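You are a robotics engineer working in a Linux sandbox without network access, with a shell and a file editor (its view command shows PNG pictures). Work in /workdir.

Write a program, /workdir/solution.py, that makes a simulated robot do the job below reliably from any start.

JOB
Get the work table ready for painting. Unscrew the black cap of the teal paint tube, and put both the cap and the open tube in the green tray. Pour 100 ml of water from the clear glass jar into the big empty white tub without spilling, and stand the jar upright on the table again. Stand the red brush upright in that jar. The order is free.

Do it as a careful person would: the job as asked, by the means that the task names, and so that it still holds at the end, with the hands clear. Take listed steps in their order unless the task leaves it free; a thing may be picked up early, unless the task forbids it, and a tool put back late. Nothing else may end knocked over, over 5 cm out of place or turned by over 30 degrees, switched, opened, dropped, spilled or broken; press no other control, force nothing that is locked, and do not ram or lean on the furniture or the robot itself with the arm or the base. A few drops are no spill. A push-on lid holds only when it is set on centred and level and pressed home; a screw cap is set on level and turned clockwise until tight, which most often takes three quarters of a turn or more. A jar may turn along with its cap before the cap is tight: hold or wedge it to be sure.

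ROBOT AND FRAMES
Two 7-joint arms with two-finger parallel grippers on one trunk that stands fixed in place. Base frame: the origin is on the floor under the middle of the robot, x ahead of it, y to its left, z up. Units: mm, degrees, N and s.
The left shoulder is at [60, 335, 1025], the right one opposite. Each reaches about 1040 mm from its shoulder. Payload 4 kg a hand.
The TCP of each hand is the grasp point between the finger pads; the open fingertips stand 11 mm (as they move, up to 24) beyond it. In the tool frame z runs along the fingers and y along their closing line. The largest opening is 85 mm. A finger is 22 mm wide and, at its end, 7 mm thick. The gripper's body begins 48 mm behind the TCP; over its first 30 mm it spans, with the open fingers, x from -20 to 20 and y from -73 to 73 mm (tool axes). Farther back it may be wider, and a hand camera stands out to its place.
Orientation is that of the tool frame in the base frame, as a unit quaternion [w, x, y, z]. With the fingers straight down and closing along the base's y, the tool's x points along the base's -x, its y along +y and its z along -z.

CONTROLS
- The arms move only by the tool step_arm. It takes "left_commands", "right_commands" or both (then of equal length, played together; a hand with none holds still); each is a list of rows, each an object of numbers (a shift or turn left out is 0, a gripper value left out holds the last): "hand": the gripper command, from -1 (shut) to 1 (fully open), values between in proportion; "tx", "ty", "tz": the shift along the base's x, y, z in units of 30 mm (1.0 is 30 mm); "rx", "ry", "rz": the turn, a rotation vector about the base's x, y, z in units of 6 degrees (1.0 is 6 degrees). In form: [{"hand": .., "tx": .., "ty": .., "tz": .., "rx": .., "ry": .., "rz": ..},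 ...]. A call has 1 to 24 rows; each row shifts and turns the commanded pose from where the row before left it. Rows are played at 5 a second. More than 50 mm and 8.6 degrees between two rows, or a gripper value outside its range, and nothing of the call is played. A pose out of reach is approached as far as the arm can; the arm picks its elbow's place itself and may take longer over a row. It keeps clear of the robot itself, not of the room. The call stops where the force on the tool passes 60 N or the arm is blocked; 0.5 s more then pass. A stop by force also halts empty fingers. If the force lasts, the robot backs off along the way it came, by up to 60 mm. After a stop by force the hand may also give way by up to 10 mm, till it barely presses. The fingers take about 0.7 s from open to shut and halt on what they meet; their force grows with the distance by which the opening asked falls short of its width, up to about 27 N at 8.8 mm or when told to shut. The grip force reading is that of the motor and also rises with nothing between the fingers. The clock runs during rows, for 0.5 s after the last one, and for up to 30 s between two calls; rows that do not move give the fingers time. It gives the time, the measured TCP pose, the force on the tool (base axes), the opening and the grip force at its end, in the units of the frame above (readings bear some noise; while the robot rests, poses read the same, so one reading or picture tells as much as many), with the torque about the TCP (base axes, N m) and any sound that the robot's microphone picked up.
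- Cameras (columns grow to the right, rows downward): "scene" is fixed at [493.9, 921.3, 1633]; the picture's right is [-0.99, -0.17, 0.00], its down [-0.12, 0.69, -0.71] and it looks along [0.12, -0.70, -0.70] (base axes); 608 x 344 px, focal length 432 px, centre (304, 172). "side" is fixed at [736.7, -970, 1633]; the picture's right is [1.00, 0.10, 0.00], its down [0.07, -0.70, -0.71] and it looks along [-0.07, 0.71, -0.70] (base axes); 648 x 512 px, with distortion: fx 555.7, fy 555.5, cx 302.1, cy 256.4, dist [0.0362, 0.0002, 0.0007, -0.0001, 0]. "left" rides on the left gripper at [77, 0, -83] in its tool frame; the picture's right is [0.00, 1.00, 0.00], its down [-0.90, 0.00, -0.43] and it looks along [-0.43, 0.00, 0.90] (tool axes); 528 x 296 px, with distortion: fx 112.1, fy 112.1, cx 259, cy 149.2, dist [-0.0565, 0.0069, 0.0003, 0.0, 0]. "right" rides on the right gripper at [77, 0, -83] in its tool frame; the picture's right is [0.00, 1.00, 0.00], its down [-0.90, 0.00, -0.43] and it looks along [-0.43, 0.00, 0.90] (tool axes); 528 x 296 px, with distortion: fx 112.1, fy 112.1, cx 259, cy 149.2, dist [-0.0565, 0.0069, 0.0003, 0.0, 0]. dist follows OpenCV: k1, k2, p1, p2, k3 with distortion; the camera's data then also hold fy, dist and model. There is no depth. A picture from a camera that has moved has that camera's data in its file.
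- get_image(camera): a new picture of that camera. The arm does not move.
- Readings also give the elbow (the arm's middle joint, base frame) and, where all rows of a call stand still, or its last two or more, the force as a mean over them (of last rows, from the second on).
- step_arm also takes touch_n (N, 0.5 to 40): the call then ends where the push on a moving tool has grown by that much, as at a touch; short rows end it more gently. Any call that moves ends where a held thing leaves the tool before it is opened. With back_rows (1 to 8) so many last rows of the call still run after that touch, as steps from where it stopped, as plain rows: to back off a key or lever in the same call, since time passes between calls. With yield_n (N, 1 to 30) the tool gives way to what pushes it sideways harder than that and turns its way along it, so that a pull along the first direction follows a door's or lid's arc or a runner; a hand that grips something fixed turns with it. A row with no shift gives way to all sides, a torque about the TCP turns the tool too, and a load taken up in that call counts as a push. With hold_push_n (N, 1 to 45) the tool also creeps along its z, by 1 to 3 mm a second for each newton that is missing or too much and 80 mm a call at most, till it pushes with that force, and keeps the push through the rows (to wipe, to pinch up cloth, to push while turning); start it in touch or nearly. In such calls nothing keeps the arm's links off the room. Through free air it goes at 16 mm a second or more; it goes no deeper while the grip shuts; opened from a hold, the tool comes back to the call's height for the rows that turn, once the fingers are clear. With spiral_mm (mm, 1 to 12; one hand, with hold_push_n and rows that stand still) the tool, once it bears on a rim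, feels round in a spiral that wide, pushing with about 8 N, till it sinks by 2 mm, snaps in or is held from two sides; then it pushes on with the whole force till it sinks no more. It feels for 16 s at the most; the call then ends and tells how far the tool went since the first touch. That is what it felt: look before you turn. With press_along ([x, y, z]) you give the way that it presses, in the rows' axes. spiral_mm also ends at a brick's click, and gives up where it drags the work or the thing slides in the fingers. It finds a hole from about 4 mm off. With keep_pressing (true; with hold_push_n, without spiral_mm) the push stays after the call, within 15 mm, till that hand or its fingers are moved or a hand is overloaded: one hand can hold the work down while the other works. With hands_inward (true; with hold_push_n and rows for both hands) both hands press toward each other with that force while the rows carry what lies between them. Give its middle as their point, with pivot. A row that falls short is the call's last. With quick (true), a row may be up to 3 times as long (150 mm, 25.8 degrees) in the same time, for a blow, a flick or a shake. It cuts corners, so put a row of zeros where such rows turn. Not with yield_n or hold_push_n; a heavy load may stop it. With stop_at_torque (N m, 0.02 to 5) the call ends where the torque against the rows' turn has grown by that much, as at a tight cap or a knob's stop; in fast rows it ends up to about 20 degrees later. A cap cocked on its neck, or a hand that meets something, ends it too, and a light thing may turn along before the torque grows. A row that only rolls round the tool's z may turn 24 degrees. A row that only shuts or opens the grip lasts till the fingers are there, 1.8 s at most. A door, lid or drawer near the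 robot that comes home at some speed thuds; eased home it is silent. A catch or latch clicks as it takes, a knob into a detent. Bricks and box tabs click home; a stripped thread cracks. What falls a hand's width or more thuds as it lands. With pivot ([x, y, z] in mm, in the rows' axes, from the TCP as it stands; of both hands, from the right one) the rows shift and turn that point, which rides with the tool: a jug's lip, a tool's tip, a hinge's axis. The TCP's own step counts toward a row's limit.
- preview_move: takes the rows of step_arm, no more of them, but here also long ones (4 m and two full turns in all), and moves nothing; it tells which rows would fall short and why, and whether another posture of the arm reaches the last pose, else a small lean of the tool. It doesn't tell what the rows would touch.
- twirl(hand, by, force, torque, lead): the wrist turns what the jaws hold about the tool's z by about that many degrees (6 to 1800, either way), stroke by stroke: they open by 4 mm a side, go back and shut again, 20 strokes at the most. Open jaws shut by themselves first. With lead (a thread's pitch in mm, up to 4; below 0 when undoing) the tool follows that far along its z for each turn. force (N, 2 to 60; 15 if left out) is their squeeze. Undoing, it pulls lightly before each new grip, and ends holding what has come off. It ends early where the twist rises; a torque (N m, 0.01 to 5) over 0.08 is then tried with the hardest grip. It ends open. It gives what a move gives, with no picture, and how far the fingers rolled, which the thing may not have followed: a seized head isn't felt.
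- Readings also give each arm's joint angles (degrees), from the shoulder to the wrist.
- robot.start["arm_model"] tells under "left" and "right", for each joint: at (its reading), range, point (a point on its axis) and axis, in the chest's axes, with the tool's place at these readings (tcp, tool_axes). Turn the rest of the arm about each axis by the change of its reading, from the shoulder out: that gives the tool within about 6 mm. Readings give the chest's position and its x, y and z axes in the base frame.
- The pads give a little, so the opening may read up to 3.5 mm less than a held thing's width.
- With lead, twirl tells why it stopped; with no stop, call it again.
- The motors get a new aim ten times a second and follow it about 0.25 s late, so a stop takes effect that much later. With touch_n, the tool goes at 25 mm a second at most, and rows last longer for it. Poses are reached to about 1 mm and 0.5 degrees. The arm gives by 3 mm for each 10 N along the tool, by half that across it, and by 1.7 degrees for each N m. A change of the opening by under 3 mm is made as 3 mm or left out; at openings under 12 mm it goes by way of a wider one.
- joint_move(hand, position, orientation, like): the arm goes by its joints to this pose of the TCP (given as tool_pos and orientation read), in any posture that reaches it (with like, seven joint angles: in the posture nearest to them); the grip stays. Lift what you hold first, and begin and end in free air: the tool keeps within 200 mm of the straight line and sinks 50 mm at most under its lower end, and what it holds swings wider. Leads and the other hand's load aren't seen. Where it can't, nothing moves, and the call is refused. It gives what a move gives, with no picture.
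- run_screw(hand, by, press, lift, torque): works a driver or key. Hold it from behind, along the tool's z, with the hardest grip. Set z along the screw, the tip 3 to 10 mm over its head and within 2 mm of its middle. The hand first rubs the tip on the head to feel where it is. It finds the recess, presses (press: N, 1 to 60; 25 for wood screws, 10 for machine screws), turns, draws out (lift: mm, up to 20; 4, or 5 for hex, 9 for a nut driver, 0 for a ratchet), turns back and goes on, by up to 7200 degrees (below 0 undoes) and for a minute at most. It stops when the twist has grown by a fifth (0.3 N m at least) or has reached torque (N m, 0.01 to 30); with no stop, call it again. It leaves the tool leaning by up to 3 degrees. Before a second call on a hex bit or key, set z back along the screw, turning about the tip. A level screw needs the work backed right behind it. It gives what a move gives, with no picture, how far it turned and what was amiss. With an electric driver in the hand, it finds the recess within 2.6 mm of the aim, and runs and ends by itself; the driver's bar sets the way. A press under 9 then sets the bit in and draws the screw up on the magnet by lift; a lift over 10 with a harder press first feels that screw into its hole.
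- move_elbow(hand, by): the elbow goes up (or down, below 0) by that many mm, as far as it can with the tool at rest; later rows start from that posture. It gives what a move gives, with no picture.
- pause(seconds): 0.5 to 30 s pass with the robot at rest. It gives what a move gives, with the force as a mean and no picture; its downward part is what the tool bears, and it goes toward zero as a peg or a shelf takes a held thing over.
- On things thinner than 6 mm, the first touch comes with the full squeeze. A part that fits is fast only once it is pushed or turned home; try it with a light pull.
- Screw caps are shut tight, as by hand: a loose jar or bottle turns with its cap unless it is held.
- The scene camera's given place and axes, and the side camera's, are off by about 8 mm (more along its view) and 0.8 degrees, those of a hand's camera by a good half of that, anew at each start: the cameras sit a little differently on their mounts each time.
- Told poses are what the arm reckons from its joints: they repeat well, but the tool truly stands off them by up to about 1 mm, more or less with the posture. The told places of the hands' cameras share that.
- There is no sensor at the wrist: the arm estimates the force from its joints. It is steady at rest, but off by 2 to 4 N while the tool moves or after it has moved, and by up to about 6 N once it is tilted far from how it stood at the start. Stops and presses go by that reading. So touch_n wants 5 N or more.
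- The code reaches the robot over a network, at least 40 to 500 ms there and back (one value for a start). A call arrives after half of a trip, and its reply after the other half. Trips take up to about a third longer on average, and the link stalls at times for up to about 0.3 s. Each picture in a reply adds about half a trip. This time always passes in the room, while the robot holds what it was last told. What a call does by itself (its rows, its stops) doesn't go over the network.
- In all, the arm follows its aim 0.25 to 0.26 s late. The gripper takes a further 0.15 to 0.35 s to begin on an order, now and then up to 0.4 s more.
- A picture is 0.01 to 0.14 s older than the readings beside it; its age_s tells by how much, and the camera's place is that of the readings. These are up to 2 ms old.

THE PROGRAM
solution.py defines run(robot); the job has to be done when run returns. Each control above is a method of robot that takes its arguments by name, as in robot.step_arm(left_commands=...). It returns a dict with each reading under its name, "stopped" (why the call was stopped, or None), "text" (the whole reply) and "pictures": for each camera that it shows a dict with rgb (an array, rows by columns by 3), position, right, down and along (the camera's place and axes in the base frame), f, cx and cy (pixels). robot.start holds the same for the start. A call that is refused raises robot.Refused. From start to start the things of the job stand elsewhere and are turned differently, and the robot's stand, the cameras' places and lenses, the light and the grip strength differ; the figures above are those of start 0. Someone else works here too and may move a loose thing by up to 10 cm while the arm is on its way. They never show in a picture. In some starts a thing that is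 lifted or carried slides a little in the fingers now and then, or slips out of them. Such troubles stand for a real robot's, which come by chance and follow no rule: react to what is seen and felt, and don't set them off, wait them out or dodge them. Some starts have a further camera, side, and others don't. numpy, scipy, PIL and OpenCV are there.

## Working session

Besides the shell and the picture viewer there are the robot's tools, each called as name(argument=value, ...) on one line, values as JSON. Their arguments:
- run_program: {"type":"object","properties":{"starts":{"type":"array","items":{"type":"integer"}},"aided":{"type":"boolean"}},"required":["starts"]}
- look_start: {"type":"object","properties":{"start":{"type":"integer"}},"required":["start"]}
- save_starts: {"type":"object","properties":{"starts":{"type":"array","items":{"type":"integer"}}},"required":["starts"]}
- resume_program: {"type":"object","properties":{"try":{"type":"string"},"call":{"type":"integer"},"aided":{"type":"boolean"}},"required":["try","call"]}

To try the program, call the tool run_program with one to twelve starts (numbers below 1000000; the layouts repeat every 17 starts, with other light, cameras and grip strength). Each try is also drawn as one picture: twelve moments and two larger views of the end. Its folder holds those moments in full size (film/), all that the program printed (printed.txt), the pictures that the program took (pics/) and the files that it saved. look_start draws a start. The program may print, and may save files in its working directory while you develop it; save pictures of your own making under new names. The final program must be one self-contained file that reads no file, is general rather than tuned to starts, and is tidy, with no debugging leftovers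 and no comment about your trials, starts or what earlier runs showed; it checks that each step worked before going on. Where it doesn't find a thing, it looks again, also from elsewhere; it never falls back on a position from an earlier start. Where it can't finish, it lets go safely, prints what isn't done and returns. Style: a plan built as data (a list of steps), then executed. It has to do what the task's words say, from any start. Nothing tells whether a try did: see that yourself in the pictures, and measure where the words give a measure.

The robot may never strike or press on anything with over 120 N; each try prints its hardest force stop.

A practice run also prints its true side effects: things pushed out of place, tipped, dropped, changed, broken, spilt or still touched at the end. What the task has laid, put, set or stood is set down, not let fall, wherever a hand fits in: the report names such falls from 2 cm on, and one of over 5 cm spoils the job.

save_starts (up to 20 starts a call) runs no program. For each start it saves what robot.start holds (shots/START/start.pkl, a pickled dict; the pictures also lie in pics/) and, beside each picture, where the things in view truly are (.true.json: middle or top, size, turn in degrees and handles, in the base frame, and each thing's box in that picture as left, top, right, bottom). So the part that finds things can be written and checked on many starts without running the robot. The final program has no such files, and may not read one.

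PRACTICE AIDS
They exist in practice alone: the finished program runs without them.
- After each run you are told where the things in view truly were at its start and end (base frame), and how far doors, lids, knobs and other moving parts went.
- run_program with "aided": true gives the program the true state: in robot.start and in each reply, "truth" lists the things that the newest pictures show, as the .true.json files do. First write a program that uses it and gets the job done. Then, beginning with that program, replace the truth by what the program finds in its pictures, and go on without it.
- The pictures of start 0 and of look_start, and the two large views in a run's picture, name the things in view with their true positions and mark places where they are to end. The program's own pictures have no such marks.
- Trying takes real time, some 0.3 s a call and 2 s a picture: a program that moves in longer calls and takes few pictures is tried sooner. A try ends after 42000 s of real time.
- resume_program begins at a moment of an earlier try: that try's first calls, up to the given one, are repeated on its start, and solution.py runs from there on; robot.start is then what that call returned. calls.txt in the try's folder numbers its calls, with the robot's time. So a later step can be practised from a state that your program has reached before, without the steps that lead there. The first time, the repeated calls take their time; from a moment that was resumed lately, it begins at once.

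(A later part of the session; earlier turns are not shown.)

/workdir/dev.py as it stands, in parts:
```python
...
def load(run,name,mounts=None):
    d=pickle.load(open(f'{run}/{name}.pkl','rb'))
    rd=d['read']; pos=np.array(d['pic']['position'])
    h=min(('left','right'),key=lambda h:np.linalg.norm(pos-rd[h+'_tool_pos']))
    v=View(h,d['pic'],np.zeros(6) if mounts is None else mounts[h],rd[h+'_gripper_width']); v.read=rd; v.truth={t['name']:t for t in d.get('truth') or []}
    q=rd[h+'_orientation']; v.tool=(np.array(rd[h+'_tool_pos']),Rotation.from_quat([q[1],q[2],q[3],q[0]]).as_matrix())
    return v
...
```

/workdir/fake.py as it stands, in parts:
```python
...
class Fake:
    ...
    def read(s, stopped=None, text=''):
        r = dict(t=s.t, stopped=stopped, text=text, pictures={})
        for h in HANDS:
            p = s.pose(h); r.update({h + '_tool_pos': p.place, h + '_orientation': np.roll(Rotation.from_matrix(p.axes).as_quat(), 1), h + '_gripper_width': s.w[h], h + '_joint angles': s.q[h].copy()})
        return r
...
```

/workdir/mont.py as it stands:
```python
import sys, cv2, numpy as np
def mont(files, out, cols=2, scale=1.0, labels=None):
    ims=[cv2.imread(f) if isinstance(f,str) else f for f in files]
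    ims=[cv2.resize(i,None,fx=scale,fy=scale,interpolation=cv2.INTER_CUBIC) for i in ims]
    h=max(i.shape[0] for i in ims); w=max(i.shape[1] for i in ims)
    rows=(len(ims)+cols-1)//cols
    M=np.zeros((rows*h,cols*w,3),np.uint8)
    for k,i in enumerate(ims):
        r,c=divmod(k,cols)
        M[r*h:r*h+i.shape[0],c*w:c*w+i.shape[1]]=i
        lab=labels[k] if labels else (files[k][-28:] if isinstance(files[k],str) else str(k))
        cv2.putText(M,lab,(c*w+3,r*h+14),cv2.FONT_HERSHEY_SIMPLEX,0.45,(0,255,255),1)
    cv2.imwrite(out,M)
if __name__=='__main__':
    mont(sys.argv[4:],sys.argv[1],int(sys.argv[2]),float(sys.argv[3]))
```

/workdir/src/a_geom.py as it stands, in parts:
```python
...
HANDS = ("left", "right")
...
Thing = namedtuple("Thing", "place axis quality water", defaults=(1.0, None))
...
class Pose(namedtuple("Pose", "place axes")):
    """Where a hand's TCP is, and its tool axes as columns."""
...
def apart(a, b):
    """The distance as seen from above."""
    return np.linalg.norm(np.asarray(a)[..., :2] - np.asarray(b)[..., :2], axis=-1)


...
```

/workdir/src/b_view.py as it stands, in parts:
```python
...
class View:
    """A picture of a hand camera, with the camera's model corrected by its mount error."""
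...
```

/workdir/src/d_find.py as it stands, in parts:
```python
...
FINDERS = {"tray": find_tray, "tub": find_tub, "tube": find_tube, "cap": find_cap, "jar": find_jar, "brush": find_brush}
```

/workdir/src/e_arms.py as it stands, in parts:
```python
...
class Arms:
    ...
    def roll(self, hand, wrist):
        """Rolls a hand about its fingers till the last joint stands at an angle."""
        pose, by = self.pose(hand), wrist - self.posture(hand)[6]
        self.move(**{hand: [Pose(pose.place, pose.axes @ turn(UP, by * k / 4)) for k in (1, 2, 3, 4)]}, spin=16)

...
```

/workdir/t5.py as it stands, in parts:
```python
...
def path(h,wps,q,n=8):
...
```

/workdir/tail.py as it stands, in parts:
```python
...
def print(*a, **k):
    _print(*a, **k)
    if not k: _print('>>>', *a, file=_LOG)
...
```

```bash
cd /workdir && sed -n 330,610p src/g_job.py
```

```text
                axes = attitude(heading_of(spot - SHOULDERS[hand]), tilt)
                upright = min(abs((axes @ held.axis)[2]), 1)
                height = CAP_LENGTH / 2 * upright + CAP_RADIUS * np.sqrt(1 - upright ** 2)
                pose = Pose(spot + height * UP - axes @ held.place, axes)
                room = min(clearance(hand_points(pose, 60), parts), clearance(spot[None], parts) - 25)
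                if reaches(hand, pose) and reaches(hand, hovering(pose)) and room > 0:
                    yield min(room, 12) + min(clearance(spot[None], others), 60) / 2 - height - 0.1 * tilt, pose

    def put_in_tray(self, hand, berth_for, cameras):
        """Carries a load over the tray, which is found anew there, and sets it down."""
        name = self.loads[hand].name
        for _ in range(4):
            berth = berth_for()
            self.arms.move(**{hand: [self.arms.pose(hand).above(900), hovering(berth)]})
            self.carried(hand)
            if self.refind("tray", self.look(*cameras)) < 15:
                break
            print("The tray has moved.")
        else:
            raise Setback("the tray does not stay in one place")
        self.arms.move(**{hand: [berth.raised(60), berth.raised(GAP)]}, speed=30)
        self.set_down(hand, berth)
        self.open_fingers(hand)
        self.stowed.add(name)
        self.arms.move(**{hand: [berth.raised(20).backed(20), hovering(berth).backed(20)]}, speed=35)
        self.refind(name, self.look(*cameras))
        if not self.in_tray(name):
            raise Setback(f"the {name} is not inside the tray")

    def in_tray(self, name):
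        """Whether a thing has been set down in the tray and was last seen there."""
        if name not in self.stowed or name not in self.things:
            return False
        thing = self.things[name]
        ends = thing.place + np.outer([-1, 1], thing.axis) * (TUBE_TAIL if name == "tube" else 0)
        return inside(self.thing("tray"), ends).min() > 12

    def stow_tube(self):
        if not self.in_tray("tube"):
            self.take_tube()
            self.put_in_tray("right", self.tube_berth, ["right"])

    def cap_grasp(self, cap):
        headings = range(-75, 106, 15) if cap.axis[2] > 0.5 else heading_of(cap.axis) + np.array([0, 180])
        return self.pinch("right", "cap", cap.place, headings, 0)

    def stow_cap(self):
        """The left hand puts the cap in the tray, or where that is too far, on the table for the right hand."""
        if self.in_tray("cap"):
            return
        if self.holder("cap") == "left":
            self.make_way("right")
            if not any(self.cap_berths("left", self.tray_spots())):
                self.put_back("left")
                self.refind("cap", self.look(*HANDS))
        if not self.holder("cap"):
            self.make_way("left")
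            pose = self.close_in("right", "cap", self.cap_grasp, [(120, 0), (50, 0)])
            self.grasp("right", "cap", pose)
            self.arms.move(right=[hovering(pose)], speed=35)
        hand = self.holder("cap")
        self.put_in_tray(hand, lambda: choose(self.cap_berths(hand, self.tray_spots()), "put the cap in the tray"), HANDS)

    def make_way(self, hand):
        self.arms.move(**{hand: [self.arms.pose(hand).backed(50).above(1000), vantage(hand, *OUT_OF_THE_WAY)]})

    # ------------------------------------------------------------ jar and water

    def water(self):
        """The height of the water over the jar's foot."""
        return self.full - self.poured / ML_PER_MM if self.full else 62.0

    def jar_grasp(self, jar):
        liked, parts = np.interp(jar.place[0], [400, 640], [85, 52]), self.obstacles("jar")

        def options():
            for heading in liked + np.arange(-40, 41, 5):
                pose = Pose(jar.place + JAR_HOLD * UP - 5 * level(heading), attitude(heading, JAR_TILT))
                folded = np.linalg.norm(pose.backed(410).place - SHOULDERS["right"]) < 270
                if reaches("right", pose) and not folded:
                    room = min(clearance(hand_points(pose.backed(back), 85), parts) for back in (0, 60))
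                    yield min(room, 10) - 0.1 * abs(heading - liked), pose
        return choose(options(), "take the jar")

    def take_jar(self):
        if self.holder("jar"):
            return
        self.arms.move(right=[self.arms.pose("right").above(1000)])
        self.arms.swing("right", self.jar_grasp(self.thing("jar")).backed(110).raised(170), JAR_POSTURE)
        pose = self.close_in("right", "jar", self.jar_grasp, [(90, 50), (62, 0)])
        self.grasp("right", "jar", pose)
        self.gauge()

    def gauge(self):
        """Reads the water's height in the jar, which stands on the table between the fingers."""
        jar = find_jar(self.look("right"), self.carried("right"), self.water(), 20)
        if jar is None:
            raise Setback("the water is not to be seen in the jar")
        self.note("right", "jar", jar)
        self.things["jar"] = jar
        self.full = self.full or jar.water
        self.poured = (self.full - jar.water) * ML_PER_MM

    def pour(self):
        if self.poured > WANTED - SHORTFALL:
            return
        if apart(self.arms.pose("left").place, BESIDE_TUB.place) > 20:
            self.make_way("left")
            self.arms.swing("left", BESIDE_TUB, BESIDE_TUB_POSTURE)
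        for _ in range(5):
            self.take_jar()
            ready = pouring_pose(self.loads["right"].held, self.thing("tub"), 0).raised(SLIDE)
            self.arms.move(right=[self.arms.pose("right").above(ready.place[2]), ready], speed=25, spin=4, ease=4)
            views = self.look(*HANDS)
            self.see_held_jar(views)
            if np.linalg.norm(self.loads["right"].held.place) > JAR_HOLD + 12:
                print("The jar has slid down in the fingers.")
                self.put_back("right")
            elif self.refind("tub", views[:1]) > 12:
                print("The tub has moved.")
            else:
                return self.tip(pouring_tilts(self.water(), WANTED - self.poured))
        raise Setback("the jar and the tub do not stay in place")

    def see_held_jar(self, views):
        jar = find_held_jar(views, self.carried("right"), self.water())
        if jar is None:
            raise Setback("the jar is not to be seen in the hand")
        self.note("right", "jar", jar)

    def tip(self, track):
        held, tub = self.loads["right"].held, self.things["tub"]
        self.arms.move(right=[pouring_pose(held, tub, tilt) for tilt in (track[0] / 2, track[0])], spin=6, ease=3)
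        self.carried("right")
        self.poured += outflow(self.water(), track)
        stopped = self.arms.play({"right": [self.arms.pose("right")] + [pouring_pose(held, tub, tilt) for tilt in track[1:]]})
        if stopped:
            raise Setback(f"the pour was stopped ({stopped})")

    def jar_berth(self):
        """Where the jar stood, or a little farther from the table's edge where there is room."""
        load, parts = self.loads["right"], self.obstacles()
        stood = load.taken.carrying(load.held).place

        def options():
            for shift in (0, 12, 24, 36):
                spot = at(stood, TABLE) + [shift, 0, 0]
                pose = pose_for(load.held, spot, UP, load.taken.axes)
                room = min(clearance(spot[None], parts) - JAR_RADIUS - 20, clearance(hand_points(pose, 85), parts))
                yield min(room, 10) + 0.1 * shift, pose
        return choose(options(), "set the jar down")

    def stand_jar(self):
        """Stands the jar on the table and reads how much it has given."""
        if not self.holder("jar"):
            return
        berth, over = self.jar_berth(), pouring_pose(self.loads["right"].held, self.thing("tub"), 0).raised(SLIDE - 16)
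        self.arms.move(right=[over, berth.above(over.place[2]), berth.raised(SLIDE)], speed=45, spin=6, ease=4)
        self.set_down("right", berth)
        self.gauge()
        print(f"The jar has given {self.poured:.0f} ml.")
        if self.poured > WANTED - SHORTFALL:
            self.open_fingers("right")

    def top_up(self):
        for _ in range(2):
            self.pour()
            self.stand_jar()
        if abs(self.poured - WANTED) > 2 * SHORTFALL or self.holder("jar"):
            raise Setback(f"about {self.poured:.0f} ml have been poured")

    # ------------------------------------------------------------ brush

    def brush_grasp(self, brush):
        if brush.axis[2] < 0.7:
            return self.pinch("left", "brush", brush.place - BRUSH_HOLD * brush.axis, [heading_of(brush.axis)], -10)

        def options():
            for tilt in range(10, 81, 10):
                axes = attitude(heading_of(brush.place - SHOULDERS["left"]) - 8, tilt)
                side = unit(axes[:, 1] - (axes[:, 1] @ brush.axis) * brush.axis)
                pose = Pose(brush.place - BRUSH_HOLD * brush.axis, aligning(axes[:, 1], side) @ axes)
                if reaches("left", pose.shifted(135 * brush.axis)):
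                    yield -abs(angle(pose.axes[:, 2], -brush.axis) - 55), pose
        return choose(options(), "take the brush")

    def watching(self):
        """The right hand's pose from which its camera sees both the jar and the brush."""
        y = min(self.thing("jar").place[1], 120) - 215
        return Pose(np.array([590.0, y, 960.0]), attitude(75, JAR_TILT))

    def brush_pose(self, foot, heading, lean=0.0):
        """The left hand's pose with the brush's foot at a place."""
        axis = level(heading, 90 - lean)
        return pose_for(self.loads["left"].held, foot + BRUSH_LENGTH * axis, axis, attitude(heading, 48))

    def take_brush(self):
        if not self.holder("brush"):
            pose = self.close_in("left", "brush", self.brush_grasp, [(40, 0)], ["right"])
            self.grasp("left", "brush", pose)
            axis = self.things["brush"].axis
            self.arms.move(left=[pose.shifted(135 * axis) if axis[2] > 0.7 else pose.above(980)], speed=40)
        x, y, _ = self.thing("jar").place
        self.arms.move(left=[self.brush_pose(np.array([max(x, 580), min(y, 120), TUB_TOP + 30]), -25)])
        views = self.look("right")
        brush = find_held_brush(views, self.carried("left"), self.arms.pose("left"))
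        if brush is None:
            raise Setback("the brush is not to be seen in the hand")
        self.note("left", "brush", brush)
        self.refind("jar", views)

    def lower_brush(self):
        """Sets the brush on the jar's floor near the wall, and leans it against the rim there."""
        heading, middle = -70, self.thing("jar").place + JAR_FLOOR * UP
        foot = middle + 17 * level(heading)
        berth = self.brush_pose(foot, heading)
        way = [self.brush_pose(middle + lift * UP, heading) for lift in (180, 90)]
        self.arms.move(left=[*way, berth.raised(40)], speed=40)
        self.set_down("left", berth)
        leaning = self.brush_pose(foot + (self.arms.pose("left").place - berth.place)[2] * UP, heading, 9)
        self.arms.move(left=[leaning], spin=3)
        self.open_fingers("left")
        self.arms.move(left=[leaning.backed(50), leaning.backed(120).raised(20)], speed=35)

    def stand_brush(self):
        right = self.arms.pose("right").backed(60)
        paths = {"right": [right, right.above(900), self.watching()]}
        if not self.holder("brush"):
            paths["left"] = [self.brush_grasp(self.thing("brush")).backed(150).above(1060)]
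        self.arms.move(**paths)
        for _ in range(3):
            self.take_brush()
            self.lower_brush()
            brush = brush_in_jar(self.look(*HANDS), self.things["jar"])
            if brush is None:
                raise Setback("the brush does not stand in the jar")
            self.things["brush"] = brush
            print(f"The brush leans in the jar by {angle(brush.axis, UP):.0f} degrees.")
            if angle(brush.axis, UP) < 24:
                break


# ---------------------------------------------------------------- the plan

Step = namedtuple("Step", "title action needs", defaults=(None,))
PLAN = [
    Step("look over the table", Job.survey),
    Step("unscrew the cap", Job.unscrew_cap),
    Step("put the open tube in the tray", Job.stow_tube, needs=Job.unscrew_cap),
    Step("put the cap in the tray", Job.stow_cap, needs=Job.unscrew_cap),
    Step("pour the water", Job.pour),
    Step("stand the jar on the table", Job.stand_jar, needs=Job.pour),
    Step("make sure of the 100 ml", Job.top_up, needs=Job.stand_jar),
    Step("stand the brush in the jar", Job.stand_brush),
]
ATTEMPTS = 4


def carry_out(job, step):
    """Tries a step, after each setback from a new look at the table; tells whether it was done."""
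    for attempt in range(ATTEMPTS):
        try:
            if attempt:
                job.regroup()
            step.action(job)
            return True
        except Setback as setback:
            print(f"Setback in '{step.title}': {setback}.")
    job.let_go_safely()
    return False


def run(robot):
    job, undone = Job(robot), []
    for step in PLAN:
        if any(step.needs is other.action for other in undone) or not carry_out(job, step):
            undone.append(step)
    print("Not done: " + "; ".join(step.title for step in undone) + "." if undone else "The job is done.")
```

```bash
cd /workdir && cat tail.py dry.py dev.py sub.py t8.py; ls runs; ls runs/011_start40 | head -80 | tr '\n' ' '
```

```text
# ================= development wrapper =================
import pickle as _pk, time as _time, sys as _sys
np.set_printoptions(precision=1, suppress=True, linewidth=200)
_NAMES = {'letter tray':'tray','mixing tub':'tub','paint tube':'tube','rinsing jar':'jar','flat brush':'brush','tube cap':'cap'}
_SEEN = {}
def _NEW(t):
    k = (tuple(t['centre']), t.get('tilt')); new = _SEEN.get(t['name']) != k; _SEEN[t['name']] = k; return new
_LOG = open('log.txt', 'w', buffering=1)
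_T = {}
def _log(*a): print(*a, file=_LOG)
_print = print
def print(*a, **k):
    _print(*a, **k)
    if not k: _print('>>>', *a, file=_LOG)
def _who():
    f = _sys._getframe(2); out = []
    while f:
        if f.f_code.co_name not in ('call','play','_call','_call2','_look','<listcomp>','run','_run','<module>') and 'self' in f.f_locals and isinstance(f.f_locals['self'], (Job, Arms)): out.append(f.f_code.co_name)
        f = f.f_back
    return '<'.join(out[:3])
_call0 = Arms.call
def _call(self, control, **a):
    self.n = getattr(self, 'n', 0) + 1
    try: r = _call0(self, control, **a)
    except Setback as e:
        _log(self.n, 'REFUSED', control, e); raise
    rd = self.readings
    if control == 'get_image':
        for t in r.get('truth') or []:
            if not (t['name'] == 'paint tube' and t['centre'][0] > 930 and t['centre'][1] > -150): _T[_NAMES.get(t['name'], t['name'])] = t
        _pk.dump(dict(pic=r['pictures'][a['camera']], read={k: v for k, v in rd.items() if k not in ('pictures','arm_model','truth')}, truth=r.get('truth'), who=_who(),
                      things={k: tuple(v) for k, v in _JOB.things.items()}, loads={h: (l.name, tuple(l.held)) for h, l in _JOB.loads.items()}), open('p%03d.pkl' % self.n, 'wb'))
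        _log(self.n, 'img', a['camera'], _who(), ' '.join('%s%s/%s' % (_NAMES.get(t['name'], t['name']), np.array(t['centre']).astype(int), t.get('tilt')) for t in r.get('truth') or [] if 'centre' in t and (t['name'] in _NAMES) and _NEW(t)))
    else:
        hs = [h for h in HANDS if h + '_commands' in a or a.get('hand') == h]
        _log(self.n, 't%.1f' % rd['t'], control if control != 'step_arm' else 'rows%d' % len(a[hs[0] + '_commands']), _who(),
             ' '.join('%s%s w%.1f g%.0f F%s q%s' % (h[0], np.round(rd[h+'_tool_pos']).astype(int), rd[h+'_gripper_width'], rd[h+'_grasp_force'], np.round(rd[h+'_ft_force']).astype(int), np.round(rd[h+'_joint angles']).astype(int)) for h in hs),
             'STOP ' + r['stopped'] if r.get('stopped') else '', [l[:150] for l in r['text'].split('\n') if 'joints allow' not in l and (':' not in l or l.split(':')[0].split('_')[0] not in ('t','left','right','chest position','chest axes','stopped','truth'))] or '')
    return r
Arms.call = _call
def _wrap(name):
    f = globals()[name]
    def g(*a, **k):
        t0 = _time.process_time(); r = f(*a, **k)
        _log('    ', name, None if r is None else '%s h%.1f r%.1f q%.2f %s' % (r.place, heading_of(r.axis), 90 - angle(r.axis, UP), r.quality, '' if r.water is None else 'w%.1f' % r.water), '%.2fs' % (_time.process_time() - t0))
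        return r
    globals()[name] = g
    if name[5:] in FINDERS: FINDERS[name[5:]] = g
for _n in 'find_tray find_tub find_tube find_cap find_jar find_brush find_held_tube find_held_brush find_held_jar brush_in_jar'.split(): _wrap(_n)
_init0 = Job.__init__
def _init(self, robot):
    global _JOB
    _JOB = self; _init0(self, robot)
Job.__init__ = _init
_run0 = run
def run(robot):
    try: _run0(robot)
    finally:
        _pk.dump(_JOB.arms.mounts, open('mounts.pk', 'wb')); _log('END t', _JOB.arms.readings['t'])
def _tip(self, track):
    _log('DRY pour', np.round(track)); self.dry = True
Job.tip = _tip
_gauge0 = Job.gauge
def _gauge(self):
    _gauge0(self)
    if getattr(self, 'dry', False):
        _log('DRY gauge', self.poured); self.poured += 100; self.full += 100 / ML_PER_MM
Job.gauge = _gauge
import glob, pickle, time, json, os, sys
exec(''.join(open(f).read() for f in sorted(glob.glob('/workdir/src/*.py'))))
np.set_printoptions(precision=2, suppress=True, linewidth=170)
from mont import mont
def load(run,name,mounts=None):
    d=pickle.load(open(f'{run}/{name}.pkl','rb'))
    rd=d['read']; pos=np.array(d['pic']['position'])
    h=min(('left','right'),key=lambda h:np.linalg.norm(pos-rd[h+'_tool_pos']))
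    v=View(h,d['pic'],np.zeros(6) if mounts is None else mounts[h],rd[h+'_gripper_width']); v.read=rd; v.truth={t['name']:t for t in d.get('truth') or []}
    q=rd[h+'_orientation']; v.tool=(np.array(rd[h+'_tool_pos']),Rotation.from_quat([q[1],q[2],q[3],q[0]]).as_matrix())
    return v
SURV=['sr0','sr1','sr2','sr3','sl0','sl1','sl2','sl3']
def bgr(v,g=1.0): return (255*(np.clip(v.rgb[...,::-1],0,255)/255)**g).astype(np.uint8)
def zoom(v,c,r,k,curves=(),g=1.0):
    x,y=int(c[0]),int(c[1]); rx,ry=(r,r) if np.isscalar(r) else r
    im=cv2.copyMakeBorder(bgr(v,g),300,300,300,300,cv2.BORDER_CONSTANT)[y-ry+300:y+ry+300,x-rx+300:x+rx+300]
    im=cv2.resize(im,None,fx=k,fy=k,interpolation=cv2.INTER_CUBIC)
    cols=[(0,0,255),(0,255,0),(255,128,0),(0,255,255),(255,0,255)]
    for n,px in enumerate(curves):
        for p in np.reshape(px,(-1,2)):
            q=(p-[x-rx,y-ry]+0.5)*k-0.5
            if np.isfinite(q).all() and abs(q).max()<5000: cv2.circle(im,(int(round(q[0])),int(round(q[1]))),1,cols[n%5],-1)
    return im
def survey_views(run):
    m=pickle.load(open(run+'/mounts.pk','rb'))
    return [load(run,'p%03d'%n,m) for n in (2,3,5,6,8,9,11,12)]
def truths(views):
    T={}
    for v in views: T.update(v.truth)
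    return T
def sub(f,a,b,n=1):
    s=open(f).read(); assert s.count(a)>=1,(f,a[:60])
    assert n is None or s.count(a)==n,(f,a[:60],s.count(a)); open(f,'w').write(s.replace(a,b))
def redo(f,start,end,new):
    """replace from the line starting with start up to (not including) end"""
    s=open(f).read(); assert s.count(start)==1,(start,s.count(start)); i=s.index(start); j=s.index(end,i+len(start)) if end else len(s)
    open(f,'w').write(s[:i]+new+s[j:])
A,B,C,D,E,F,G=['/workdir/src/'+n for n in ('a_geom.py','b_view.py','c_fit.py','d_find.py','e_arms.py','f_pour.py','g_job.py')]
from dev import *
run=sys.argv[1]; ims=[bgr(load(run,'p%03d'%int(n)),0.8) for n in sys.argv[4:]]
mont(ims,'v/a.png',int(sys.argv[2]),float(sys.argv[3]),labels=sys.argv[4:])
002_start0
003_start0
004_start0
005_start0
006_start0
007_start0
007_start20
007_start21
007_start23
007_start27
007_start30
008_start34
008_start36
008_start39
009_start40
009_start41
009_start42
009_start43
009_start44
009_start45
009_start46
009_start47
010_start40
010_start48
010_start49
010_start50
010_start51
010_start52
010_start53
010_start54
010_start55
010_start56
010_start57
010_start58
011_start40
011_start48
011_start49
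011_start52
011_start53
011_start54
011_start55
011_start56
011_start58
011_start59
011_start60
011_start61
calls.txt film film.png log.txt mounts.pk p004.pkl p005.pkl p007.pkl p008.pkl p010.pkl p011.pkl p013.pkl p014.pkl p016.pkl p018.pkl p023.pkl p024.pkl p026.pkl p027.pkl p032.pkl p033.pkl p035.pkl p040.pkl p043.pkl p044.pkl p049.pkl p050.pkl p056.pkl p058.pkl p061.pkl p063.pkl p064.pkl p068.pkl p072.pkl p073.pkl p078.pkl p085.pkl p086.pkl p095.pkl p096.pkl p098.pkl p099.pkl p101.pkl p102.pkl pics printed.txt solution.py 
```

```bash
cd /workdir && cat truth.py; cut -c1-210 runs/011_start60/log.txt | grep -v rows | head -120
```

```text
# ================= truth-driven overrides (development) =================
ATTEMPTS = 3
_real = dict(find=Job.find, jar=find_jar, tube=find_held_tube, brush=find_held_brush, inj=brush_in_jar)
def _c(n): return np.array(_T[n]['centre'], float)
def _tfind(self, name, views, known=None):
    if name not in _T: return None
    t, c = _T[name], _c(name)
    if name == 'tray': return Thing(at(c, TABLE), level(t['yaw']))
    if name == 'tub': return Thing(at(c, TABLE), UP)
    if name == 'jar': return Thing(at(c, TABLE), UP, 1, 63.0)
    if name == 'tube':
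        if self.capped and 'cap' in _T: return Thing(c, level(heading_of(_c('cap') - c), 5))
        r = _real['find'](self, name, views, Thing(c, UP))
        return Thing(c, r.axis if r else known.axis if known else level(45))
    if name == 'cap':
        if abs(t['tilt'] - 90) > 45: return Thing(c, UP)
        return Thing(c, level(t['yaw'] + 90))
    if name == 'brush':
        if t['tilt'] < 45 and apart(c, _c('jar')) < 50: return Thing(c + 108 * known.axis, known.axis)
        if t['tilt'] < 45: a = level(t['yaw'] - 90, 90 - t['tilt'])
        else:
            ways = level(t['yaw'] + np.arange(0, 360, 10), 90 - t['tilt'])
            a = ways[evidence(views, lambda v: redder(v, line(c + 10 * ways, c + 100 * ways, 16), ways)).argmax()]
            if known is not None and apart(known.place, c + 108 * known.axis) < 10: a = known.axis
        return Thing(c + 108 * a, a)
Job.find = _tfind
def find_jar(views, known, water, reach):
    r = _real['jar'](views, known, water, reach)
    return Thing(at(_c('jar'), TABLE), UP, 1, r.water if r else water)
def find_held_tube(views, e, flat, capped):
    _real['tube'](views, e, flat, capped)
    return Thing(_c('tube'), unit(_c('cap') - _c('tube')) if capped else level(heading_of(e.axis), 90 - _T['tube']['tilt']))
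def find_held_brush(views, e, pose):
    _real['brush'](views, e, pose)
    a = unit(e.place - BRUSH_HOLD * e.axis - _c('brush')); return Thing(_c('brush') + 108 * a, a)
def find_held_jar(views, e, water): return Thing(_c('jar') - 50 * UP, UP)
class _Over(Exception): pass
_call1 = Arms.call
def _call2(self, control, **a):
    if self.readings['t'] > 330: raise _Over()
    who = _who(); ev = _JOB.event
    hand = {1: 'left', 2: 'right', 3: 'left'}.get(ev)
    if hand in _JOB.loads and (ev == 1 and 'roll' in who and _JOB.holder('cap') or ev == 2 and control == 'get_image' and 'put_in_tray' in who):
        _JOB.event = 0; _log('FORCED DROP', hand); self.grip(hand, 60)
    if ev == 3 and _JOB.holder('brush') and self.pose('left').place[2] > 1040 and control == 'step_arm':
        _JOB.event = 0; rows = a['left_commands']; _call1(self, control, left_commands=rows[:1 + _JOB.hash % len(rows)])
        _log('FORCED DROP brush'); self.grip('left', 40); raise Setback('forced')
    return _call1(self, control, **a)
Arms.call = _call2
_init1 = Job.__init__
def _init2(self, robot):
    _init1(self, robot); self.hash = int(abs(sum(robot.start['left_joint angles'])) * 10) // 3; self.event = self.hash % 5 if self.hash % 5 < 4 else 3; self.hash //= 5; _log('EVENT', self.event)
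Job.__init__ = _init2
_run1 = run
def run(robot):
    try:
        _run1(robot); _log('EPILOGUE'); _JOB.regroup()
    except (_Over, Setback) as e: _log('OVER', e)
EVENT 0
1 t1.8 joint_move swing<survey l[ 580  191 1060] w85.2 g0 F[-1  1 -1] q[ 15  32   0  59   0  88 125]  
2 t4.9 joint_move swing<survey r[ 580 -190 1060] w85.2 g0 F[0 0 0] q[ 14  32  -1  60   0  88 125]  
4 img left look<look<look_round tube[ 587 -177  754]/85 tray[ 780 -360  757]/0 jar[461  20 790]/0 tub[540 248 819]/0 brush[871  20 855]/8 cap[ 640 -123  760]/85
5 img right look<look<look_round 
7 img left look<look<look_round 
8 img right look<look<look_round 
10 img left look<look<look_round 
11 img right look<look<look_round 
13 img left look<look<look_round 
14 img right look<look<look_round 
16 img right look<look<close_in 
18 img right look<look<close_in 
23 img left look<look<see_held_tube tube[ 560 -108  909]/62 cap[559 -42 944]/62
24 img right look<look<see_held_tube tube[ 560 -108  908]/62
     find_held_tube [ 556.9 -107.2  907.6] h88.5 r27.2 q0.36  0.29s
26 img left look<look<see_held_tube 
27 img right look<look<see_held_tube 
     find_held_tube [ 560.3 -108.   908.9] h91.3 r26.3 q0.39  0.28s
29 t69.8 twirl unscrew_cap l[559 -23 956] w36.9 g28 F[1 1 0] q[  16   42   10   95  -81   68 -147] STOP it has come off its thread and is still held ['fingers rolled: -370.0', 'strokes: 3']
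32 img left look<look<see_held_tube tube[ 559 -107  908]/61 cap[558  41 991]/61
33 img right look<look<see_held_tube cap[558  40 991]/61
     find_held_tube None 0.14s
35 img right look<look<put_in_tray tube[ 775 -397  897]/80
40 img right look<look<put_in_tray tube[ 780 -391  758]/85
     find_tube [ 775.  -389.4  754. ] h44.5 r5.0 q0.54  0.04s
     find_tube [ 776.9 -388.5  761. ] h44.5 r5.0 q0.58  0.04s
43 img left look<look<put_in_tray cap[ 704 -252  909]/40
44 img right look<look<put_in_tray 
49 img left look<look<put_in_tray tube[ 776 -391  758]/85 tray[ 777 -359  757]/0 cap[ 719 -275  756]/0
50 img right look<look<put_in_tray 
52 t112.0 joint_move swing<pour l[ 380  620 1120] w58.0 g0 F[ 0  2 -1] q[-54  29  19  69 -40 110 128]  
54 t121.6 joint_move swing<take_jar<pour r[ 436  -85 1006] w57.7 g0 F[ 1 -1 -6] q[  6  27  17 131  92 -77 -25]  
56 img right look<look<close_in 
58 img right look<look<close_in 
61 img right look<look<gauge 
     find_jar [461.5  22.  740. ] h0.0 r90.0 q0.43 w62.6 0.06s
63 img left look<look<pour jar[ 560  232 1013]/0
64 img right look<look<pour jar[ 560  232 1014]/0
DRY pour [36. 38. 42. 47. 51. 55. 60. 64. 66. 66. 66. 66. 66. 66. 66. 62. 54. 46. 38. 30. 22. 18.]
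68 img right look<look<gauge jar[497  20 792]/3
     find_jar [497.3  21.9 740. ] h0.0 r90.0 q0.46 w64.6 0.06s
DRY gauge -8.643922432356787
>>> The jar has given 91 ml.
72 img left look<look<close_in jar[497  21 790]/0
73 img right look<look<close_in 
78 img right look<look<take_brush brush[ 580   20 1037]/1
     find_held_brush [ 580.2   20.7 1144. ] h1.6 r88.9 q0.93  0.02s
85 img left look<look<stand_brush brush[508 -10 851]/10
86 img right look<look<stand_brush 
     brush_in_jar [508.8  -4.1 962.9] h-33.3 r87.9 q0.84  0.15s
>>> The brush leans in the jar by 2 degrees.
>>> The job is done.
END t 176.5
EPILOGUE
87 t179.1 pause take_note_of_losses<regroup   
92 t191.2 joint_move swing<regroup l[ 560  339 1060] w52.4 g0 F[ 0  1 -1] q[ 8 16 11 88 -3 62 -2]  
93 t199.9 joint_move swing<regroup r[ 560 -340 1060] w85.2 g0 F[ 0 -1 -3] q[ 5 15  8 88 -2 62 -2]  
95 img left look<look<look_round 
96 img right look<look<look_round 
98 img left look<look<look_round 
99 img right look<look<look_round 
101 img left look<look<look_round 
102 img right look<look<look_round 
     find_tube [ 782.4 -399.   754. ] h44.9 r5.0 q0.52  0.18s
     find_tube [ 773.9 -390.9  761. ] h44.0 r5.0 q0.78  0.19s
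```

```bash
cd /workdir && python3 t8.py runs/011_start60 2 1.4 4 5 7 8 10 11 13 14
```

```text
(no output)
```

View /workdir/v/a.png

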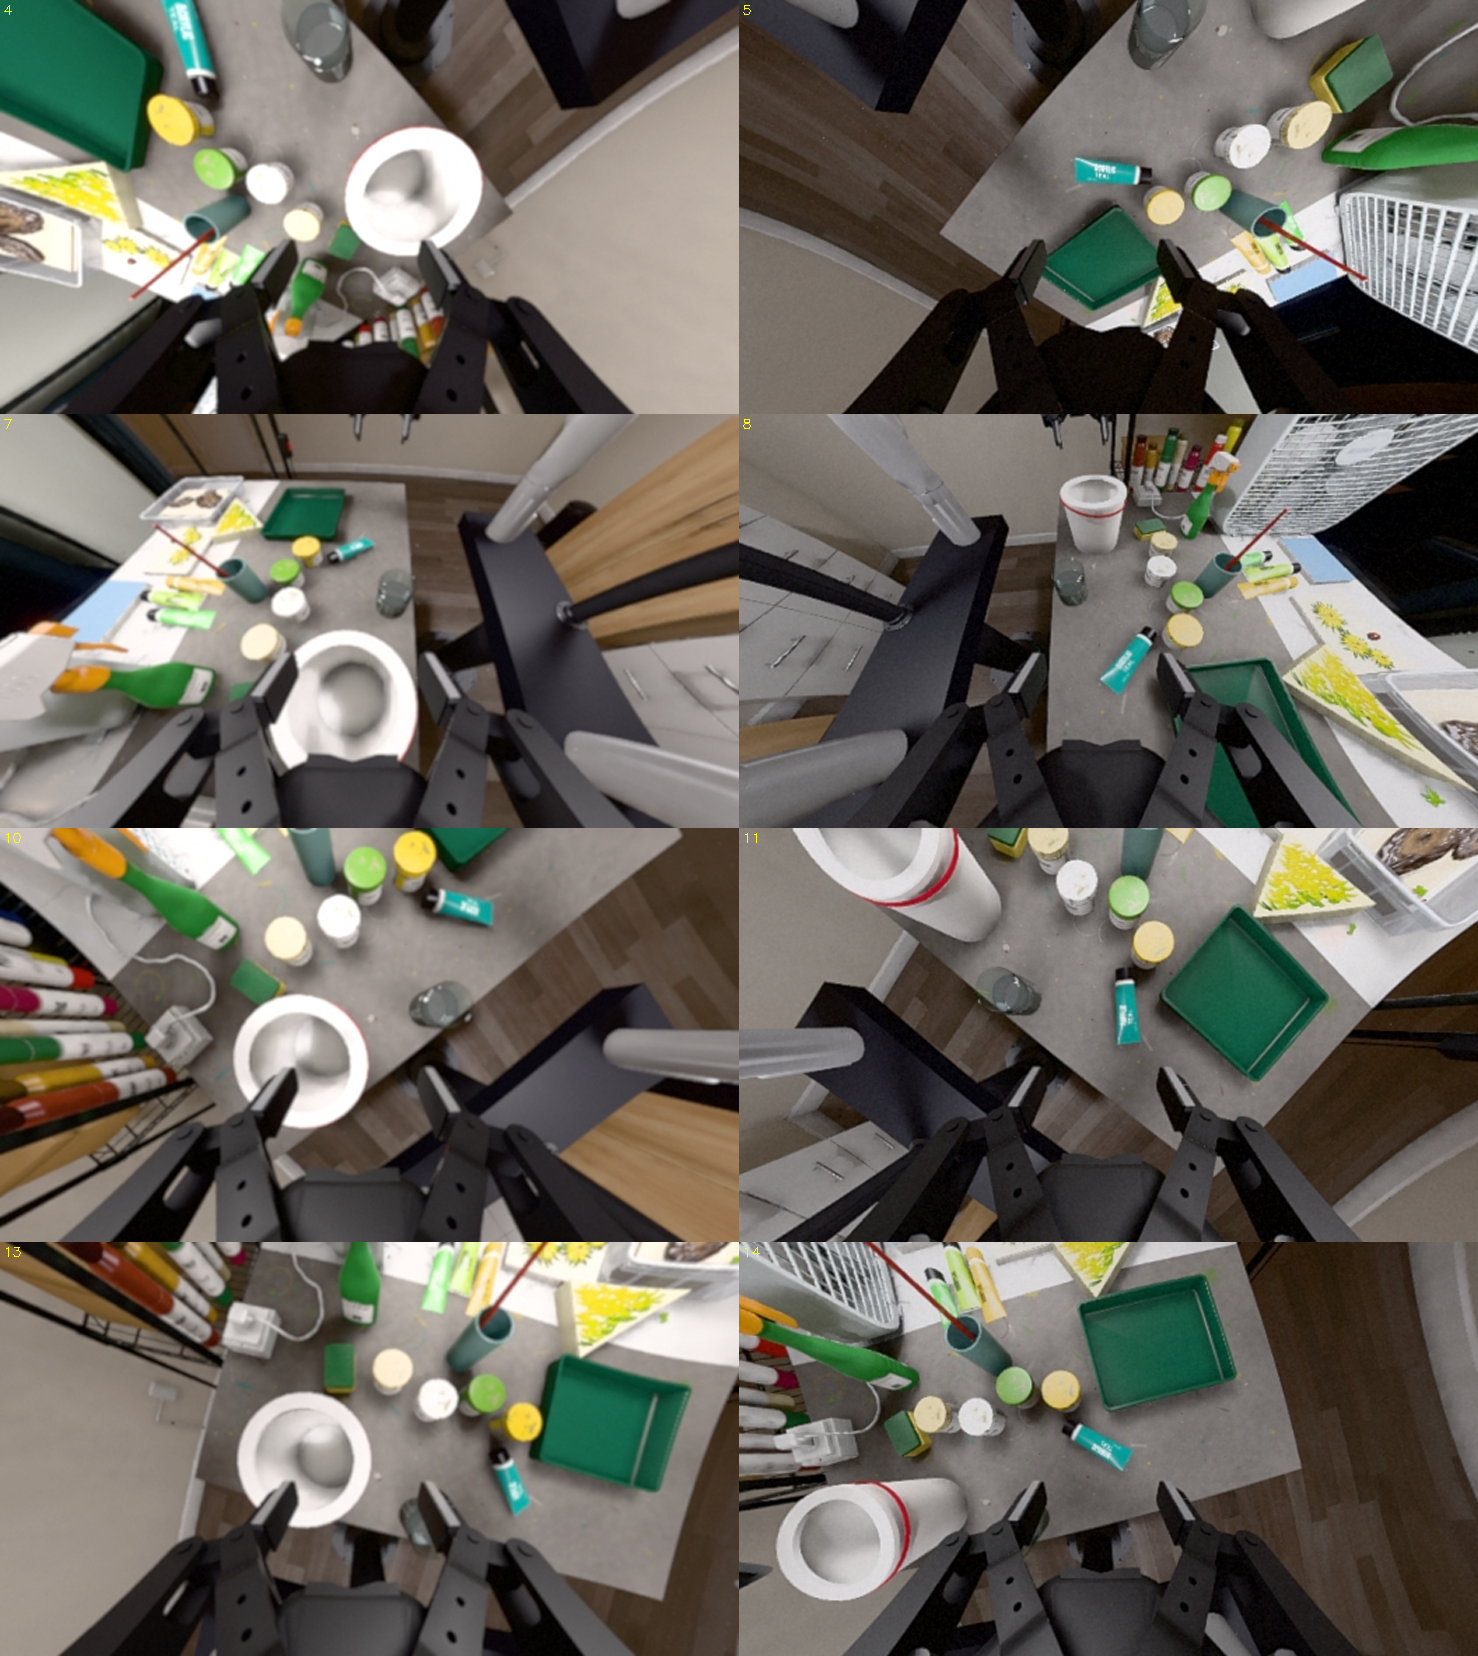

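```bash
cd /workdir && cat > data.py <<'EOF'
from dev import *
NAMES = {'letter tray':'tray','mixing tub':'tub','paint tube':'tube','rinsing jar':'jar','flat brush':'brush','tube cap':'cap'}
class Group: pass
def all_runs(pats=('008','009','010','011','012','013','014','015','016','017','018','019','02')):
    return [r for p in pats for r in sorted(glob.glob(f'/workdir/runs/{p}*')) if os.path.exists(r+'/mounts.pk')]
def groups(run, want=None):
    """consecutive pictures; look_round pictures of one survey are merged"""
    m=pickle.load(open(run+'/mounts.pk','rb')); out=[]; T={}; last=-9
    for f in sorted(glob.glob(run+'/p[0-9]*.pkl')):
        n=int(os.path.basename(f)[1:-4]); d=pickle.load(open(f,'rb'))
        for t in d.get('truth') or []:
            if not (t['name']=='paint tube' and t['centre'][0]>930 and t['centre'][1]>-150): T[NAMES.get(t['name'],t['name'])]=t
        who=d['who'].replace('look<','').split('<')[0]
        if not(out and out[-1].who==who and (n==last+1 or who=='look_round' and n<=last+3)):
            g=Group(); g.who=who; g.ns=[]; g.ds=[]; g.run=run; g.mounts=m; g.tag=os.path.basename(run).replace('_start','/')+':%d'%n; g.first=not out
            g.things={k:Thing(*v) for k,v in d.get('things',{}).items()}; g.loads={h:(l[0],Thing(*l[1])) for h,l in d.get('loads',{}).items()}; out.append(g)
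        g=out[-1]; g.ns.append(n); g.ds.append(d); g.T=dict(T); last=n
    out=[g for g in out if want is None or g.who in want]
    for g in out:
        g.read=g.ds[-1]['read']
        g.pose={h:Pose(np.array(g.read[h+'_tool_pos'],float),Rotation.from_quat(np.roll(g.read[h+'_orientation'],-1)).as_matrix()) for h in HANDS}
    return out
def views(g):
    vs=[]
    for d in g.ds:
        rd=d['read']; pos=np.array(d['pic']['position'])
        h=min(HANDS,key=lambda h:np.linalg.norm(pos-rd[h+'_tool_pos']))
        vs.append(View(h,d['pic'],g.mounts[h],rd[h+'_gripper_width']))
    return vs
def c(g,n): return np.array(g.T[n]['centre'],float)
EOF
cat > e1.py <<'EOF'
from data import *
from collections import Counter
for r in all_runs():
    gs=groups(r); print(os.path.basename(r), dict(Counter(g.who for g in gs)), sorted(gs[0].T)[:0], 'jar' in gs[0].T)
EOF
python3 e1.py | cut -c1-220
```

```text
008_start34 {'look_round': 1, 'close_in': 2, 'see_held_tube': 4, 'bring_over_tray': 1} [] True
008_start36 {'look_round': 1, 'close_in': 2, 'see_held_tube': 3, 'bring_over_tray': 4} [] True
008_start39 {'look_round': 1, 'close_in': 2, 'see_held_tube': 3, 'bring_over_tray': 3} [] True
009_start40 {'look_round': 9, 'close_in': 12, 'see_held_tube': 2, 'put_in_tray': 2, 'gauge': 1, 'pour': 2, 'stand_brush': 2} [] True
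009_start41 {'look_round': 5, 'close_in': 7, 'see_held_tube': 3, 'put_in_tray': 4, 'gauge': 2, 'pour': 1, 'stand_brush': 12} [] True
009_start42 {'look_round': 6, 'close_in': 19, 'see_held_tube': 3, 'put_in_tray': 4, 'gauge': 2, 'pour': 1} [] True
009_start43 {'look_round': 4, 'close_in': 5, 'see_held_tube': 3, 'put_in_tray': 4, 'gauge': 2, 'pour': 1, 'stand_brush': 12} [] True
009_start44 {'look_round': 8, 'close_in': 18, 'see_held_tube': 3, 'put_in_tray': 4} [] True
009_start45 {'look_round': 7, 'close_in': 13, 'see_held_tube': 3, 'put_in_tray': 4} [] True
009_start46 {'look_round': 8, 'close_in': 18, 'see_held_tube': 3, 'put_in_tray': 4} [] True
009_start47 {'look_round': 10, 'close_in': 20} [] True
010_start40 {'_call2': 8} [] True
010_start48 {'_call2': 8} [] True
010_start49 {'_call2': 22} [] True
010_start50 {'_call2': 29} [] True
010_start51 {'_call2': 28} [] True
010_start52 {'_call2': 8} [] True
010_start53 {'_call2': 8} [] True
010_start54 {'_call2': 8} [] True
010_start55 {'_call2': 8} [] True
010_start56 {'_call2': 11} [] True
010_start57 {'_call2': 8} [] True
010_start58 {'_call2': 8} [] True
011_start40 {'look_round': 2, 'close_in': 5, 'see_held_tube': 3, 'put_in_tray': 4, 'gauge': 2, 'pour': 1, 'take_brush': 1, 'stand_brush': 1} [] True
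011_start48 {'look_round': 3, 'close_in': 7, 'see_held_tube': 2, 'put_in_tray': 4, 'gauge': 2, 'pour': 1, 'take_brush': 1, 'stand_brush': 1} [] True
011_start49 {'look_round': 3, 'close_in': 7, 'see_held_tube': 3, 'put_in_tray': 5, 'gauge': 2, 'pour': 1, 'take_brush': 1, 'stand_brush': 1} [] True
011_start52 {'look_round': 4, 'close_in': 5, 'see_held_tube': 3, 'put_in_tray': 4, 'gauge': 2, 'pour': 1} [] True
011_start53 {'look_round': 3, 'close_in': 7, 'see_held_tube': 3, 'put_in_tray': 5, 'gauge': 2, 'pour': 1, 'take_brush': 1, 'stand_brush': 1} [] True
011_start54 {'look_round': 2, 'close_in': 5, 'see_held_tube': 3, 'put_in_tray': 4, 'gauge': 2, 'pour': 1, 'take_brush': 1, 'stand_brush': 1} [] True
011_start55 {'look_round': 4, 'close_in': 7, 'see_held_tube': 3, 'put_in_tray': 5, 'gauge': 3, 'pour': 2, 'take_brush': 1, 'stand_brush': 1} [] True
011_start56 {'look_round': 2, 'close_in': 5, 'see_held_tube': 3, 'put_in_tray': 4, 'gauge': 2, 'pour': 1, 'take_brush': 1, 'stand_brush': 1} [] True
011_start58 {'look_round': 3, 'close_in': 7, 'see_held_tube': 3, 'put_in_tray': 5, 'gauge': 2, 'pour': 1, 'take_brush': 1, 'stand_brush': 1} [] True
011_start59 {'look_round': 4, 'close_in': 5, 'see_held_tube': 3, 'put_in_tray': 4, 'gauge': 2, 'pour': 1} [] True
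011_start60 {'look_round': 2, 'close_in': 5, 'see_held_tube': 3, 'put_in_tray': 4, 'gauge': 2, 'pour': 1, 'take_brush': 1, 'stand_brush': 1} [] True
011_start61 {'look_round': 2, 'close_in': 5, 'see_held_tube': 3, 'put_in_tray': 4, 'gauge': 2, 'pour': 1, 'take_brush': 1, 'stand_brush': 1} [] True
```

```bash
cd /workdir && sed -i "s/who=d\['who'\].replace('look<','')/who=d['who'].replace('_call2<','').replace('look<','')/" data.py && cat > e2.py <<'EOF'
from data import *
from multiprocessing import Pool
names=sys.argv[1].split(',')
def one(r):
    g=groups(r,['look_round'])[0]; vs=views(g)[:8]; out=g.tag.ljust(10)
    for n in names:
        t0=time.process_time(); th=FINDERS[n](vs); dt=time.process_time()-t0
        if th is None: out+=f' | {n} NONE'; continue
        tr=c(g,n); p=th.place if n!='brush' else th.place-108*th.axis
        e=apart(p,tr)
        out+=f' | {n} e{e:4.1f}{"!!" if e>8 else "  "} q{th.quality:.2f}'+(f' w{th.water:.1f}' if th.water else '')+(f' {dt:.1f}s' if len(names)<3 else '')
    return out
with Pool(2) as p:
    for o in p.imap(one,all_runs()): print(o)
EOF
OMP_NUM_THREADS=1 python3 e2.py tray,tub,tube,jar,brush
```

```text
008/34:2   | tray e 7.2   q1.07 | tub e 2.0   q0.68 | tube e 0.9   q0.66 | jar e 1.1   q0.47 w63.5 | brush e 1.4   q0.56
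008/36:2   | tray e 4.2   q1.30 | tub e 1.6   q0.66 | tube e 0.4   q0.74 | jar e 1.6   q0.51 w65.0 | brush e 3.3   q0.69
008/39:2   | tray e 7.3   q1.16 | tub e 3.2   q0.65 | tube e 0.3   q0.74 | jar e649.9!! q0.24 w45.8 | brush e 1.0   q0.68
009/40:2   | tray e 2.6   q1.12 | tub e 2.4   q0.70 | tube e 0.6   q0.71 | jar e 2.0   q0.48 w61.3 | brush e 1.5   q0.67
009/41:2   | tray e 1.4   q1.24 | tub e 2.3   q0.61 | tube e 1.0   q0.74 | jar e 3.3   q0.55 w62.7 | brush e 0.3   q0.63
009/42:2   | tray e 5.4   q1.18 | tub e 4.8   q0.70 | tube e 1.0   q0.72 | jar e 1.0   q0.55 w63.0 | brush e 2.2   q0.65
009/43:2   | tray e 4.1   q1.32 | tub e 0.3   q0.65 | tube e 1.2   q0.66 | jar e 0.3   q0.52 w66.2 | brush e 5.0   q0.55
009/44:2   | tray e 5.4   q1.17 | tub e 1.8   q0.65 | tube e 0.9   q0.70 | jar e703.0!! q0.30 w68.1 | brush e 1.7   q0.57
009/45:2   | tray e 5.6   q1.29 | tub e 1.9   q0.71 | tube e 0.3   q0.78 | jar e634.3!! q0.30 w65.3 | brush e 1.4   q0.69
009/46:2   | tray e 5.1   q1.30 | tub e 4.4   q0.71 | tube e 0.8   q0.75 | jar e655.2!! q0.24 w54.0 | brush e 1.4   q0.66
009/47:2   | tray e 4.1   q1.07 | tub e 1.1   q0.72 | tube NONE | jar e 0.8   q0.57 w68.1 | brush e 0.6   q0.67multiprocessing.pool.RemoteTraceback: 
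"""
Traceback (most recent call last):
  File "/workdir/e2.py", line 5, in one
    g=groups(r,['look_round'])[0]; vs=views(g)[:8]; out=g.tag.ljust(10)
      ~~~~~~~~~~~~~~~~~~~~~~~~^^^
IndexError: list index out of range
"""

The above exception was the direct cause of the following exception:

Traceback (most recent call last):
  File "/workdir/e2.py", line 14, in <module>
    for o in p.imap(one,all_runs()): print(o)
             ~~~~~~^^^^^^^^^^^^^^^^
IndexError: list index out of range
```

```bash
cd /workdir && grep img runs/010_start49/log.txt | cut -c1-60 | head -30
```

```text
4 img left _call2<look<look tube[ 587 -127  754]/85 tray[ 76
5 img right _call2<look<look 
7 img left _call2<look<look 
8 img right _call2<look<look 
10 img left _call2<look<look 
11 img right _call2<look<look 
13 img left _call2<look<look 
14 img right _call2<look<look 
16 img right _call2<look<look 
18 img right _call2<look<look 
23 img left _call2<look<look tube[ 561 -109  910]/65 cap[559
24 img right _call2<look<look 
26 img left _call2<look<look 
27 img right _call2<look<look 
62 img left _call2<look<look tube[ 588 -127  754]/85 cap[658
63 img right _call2<look<look 
65 img left _call2<look<look 
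66 img right _call2<look<look 
68 img left _call2<look<look 
69 img right _call2<look<look 
75 img right _call2<look<look 
77 img right _call2<look<look 
80 img right _call2<look<look jar[489  36 790]/0
83 img left _call2<look<look jar[ 526  350 1012]/1
84 img right _call2<look<look jar[ 526  350 1013]/1
88 img right _call2<look<look jar[526  37 790]/0
92 img left _call2<look<look 
93 img right _call2<look<look 
98 img right _call2<look<look brush[ 581   36 1036]/0
104 img left _call2<look<look brush[537   6 851]/13
```

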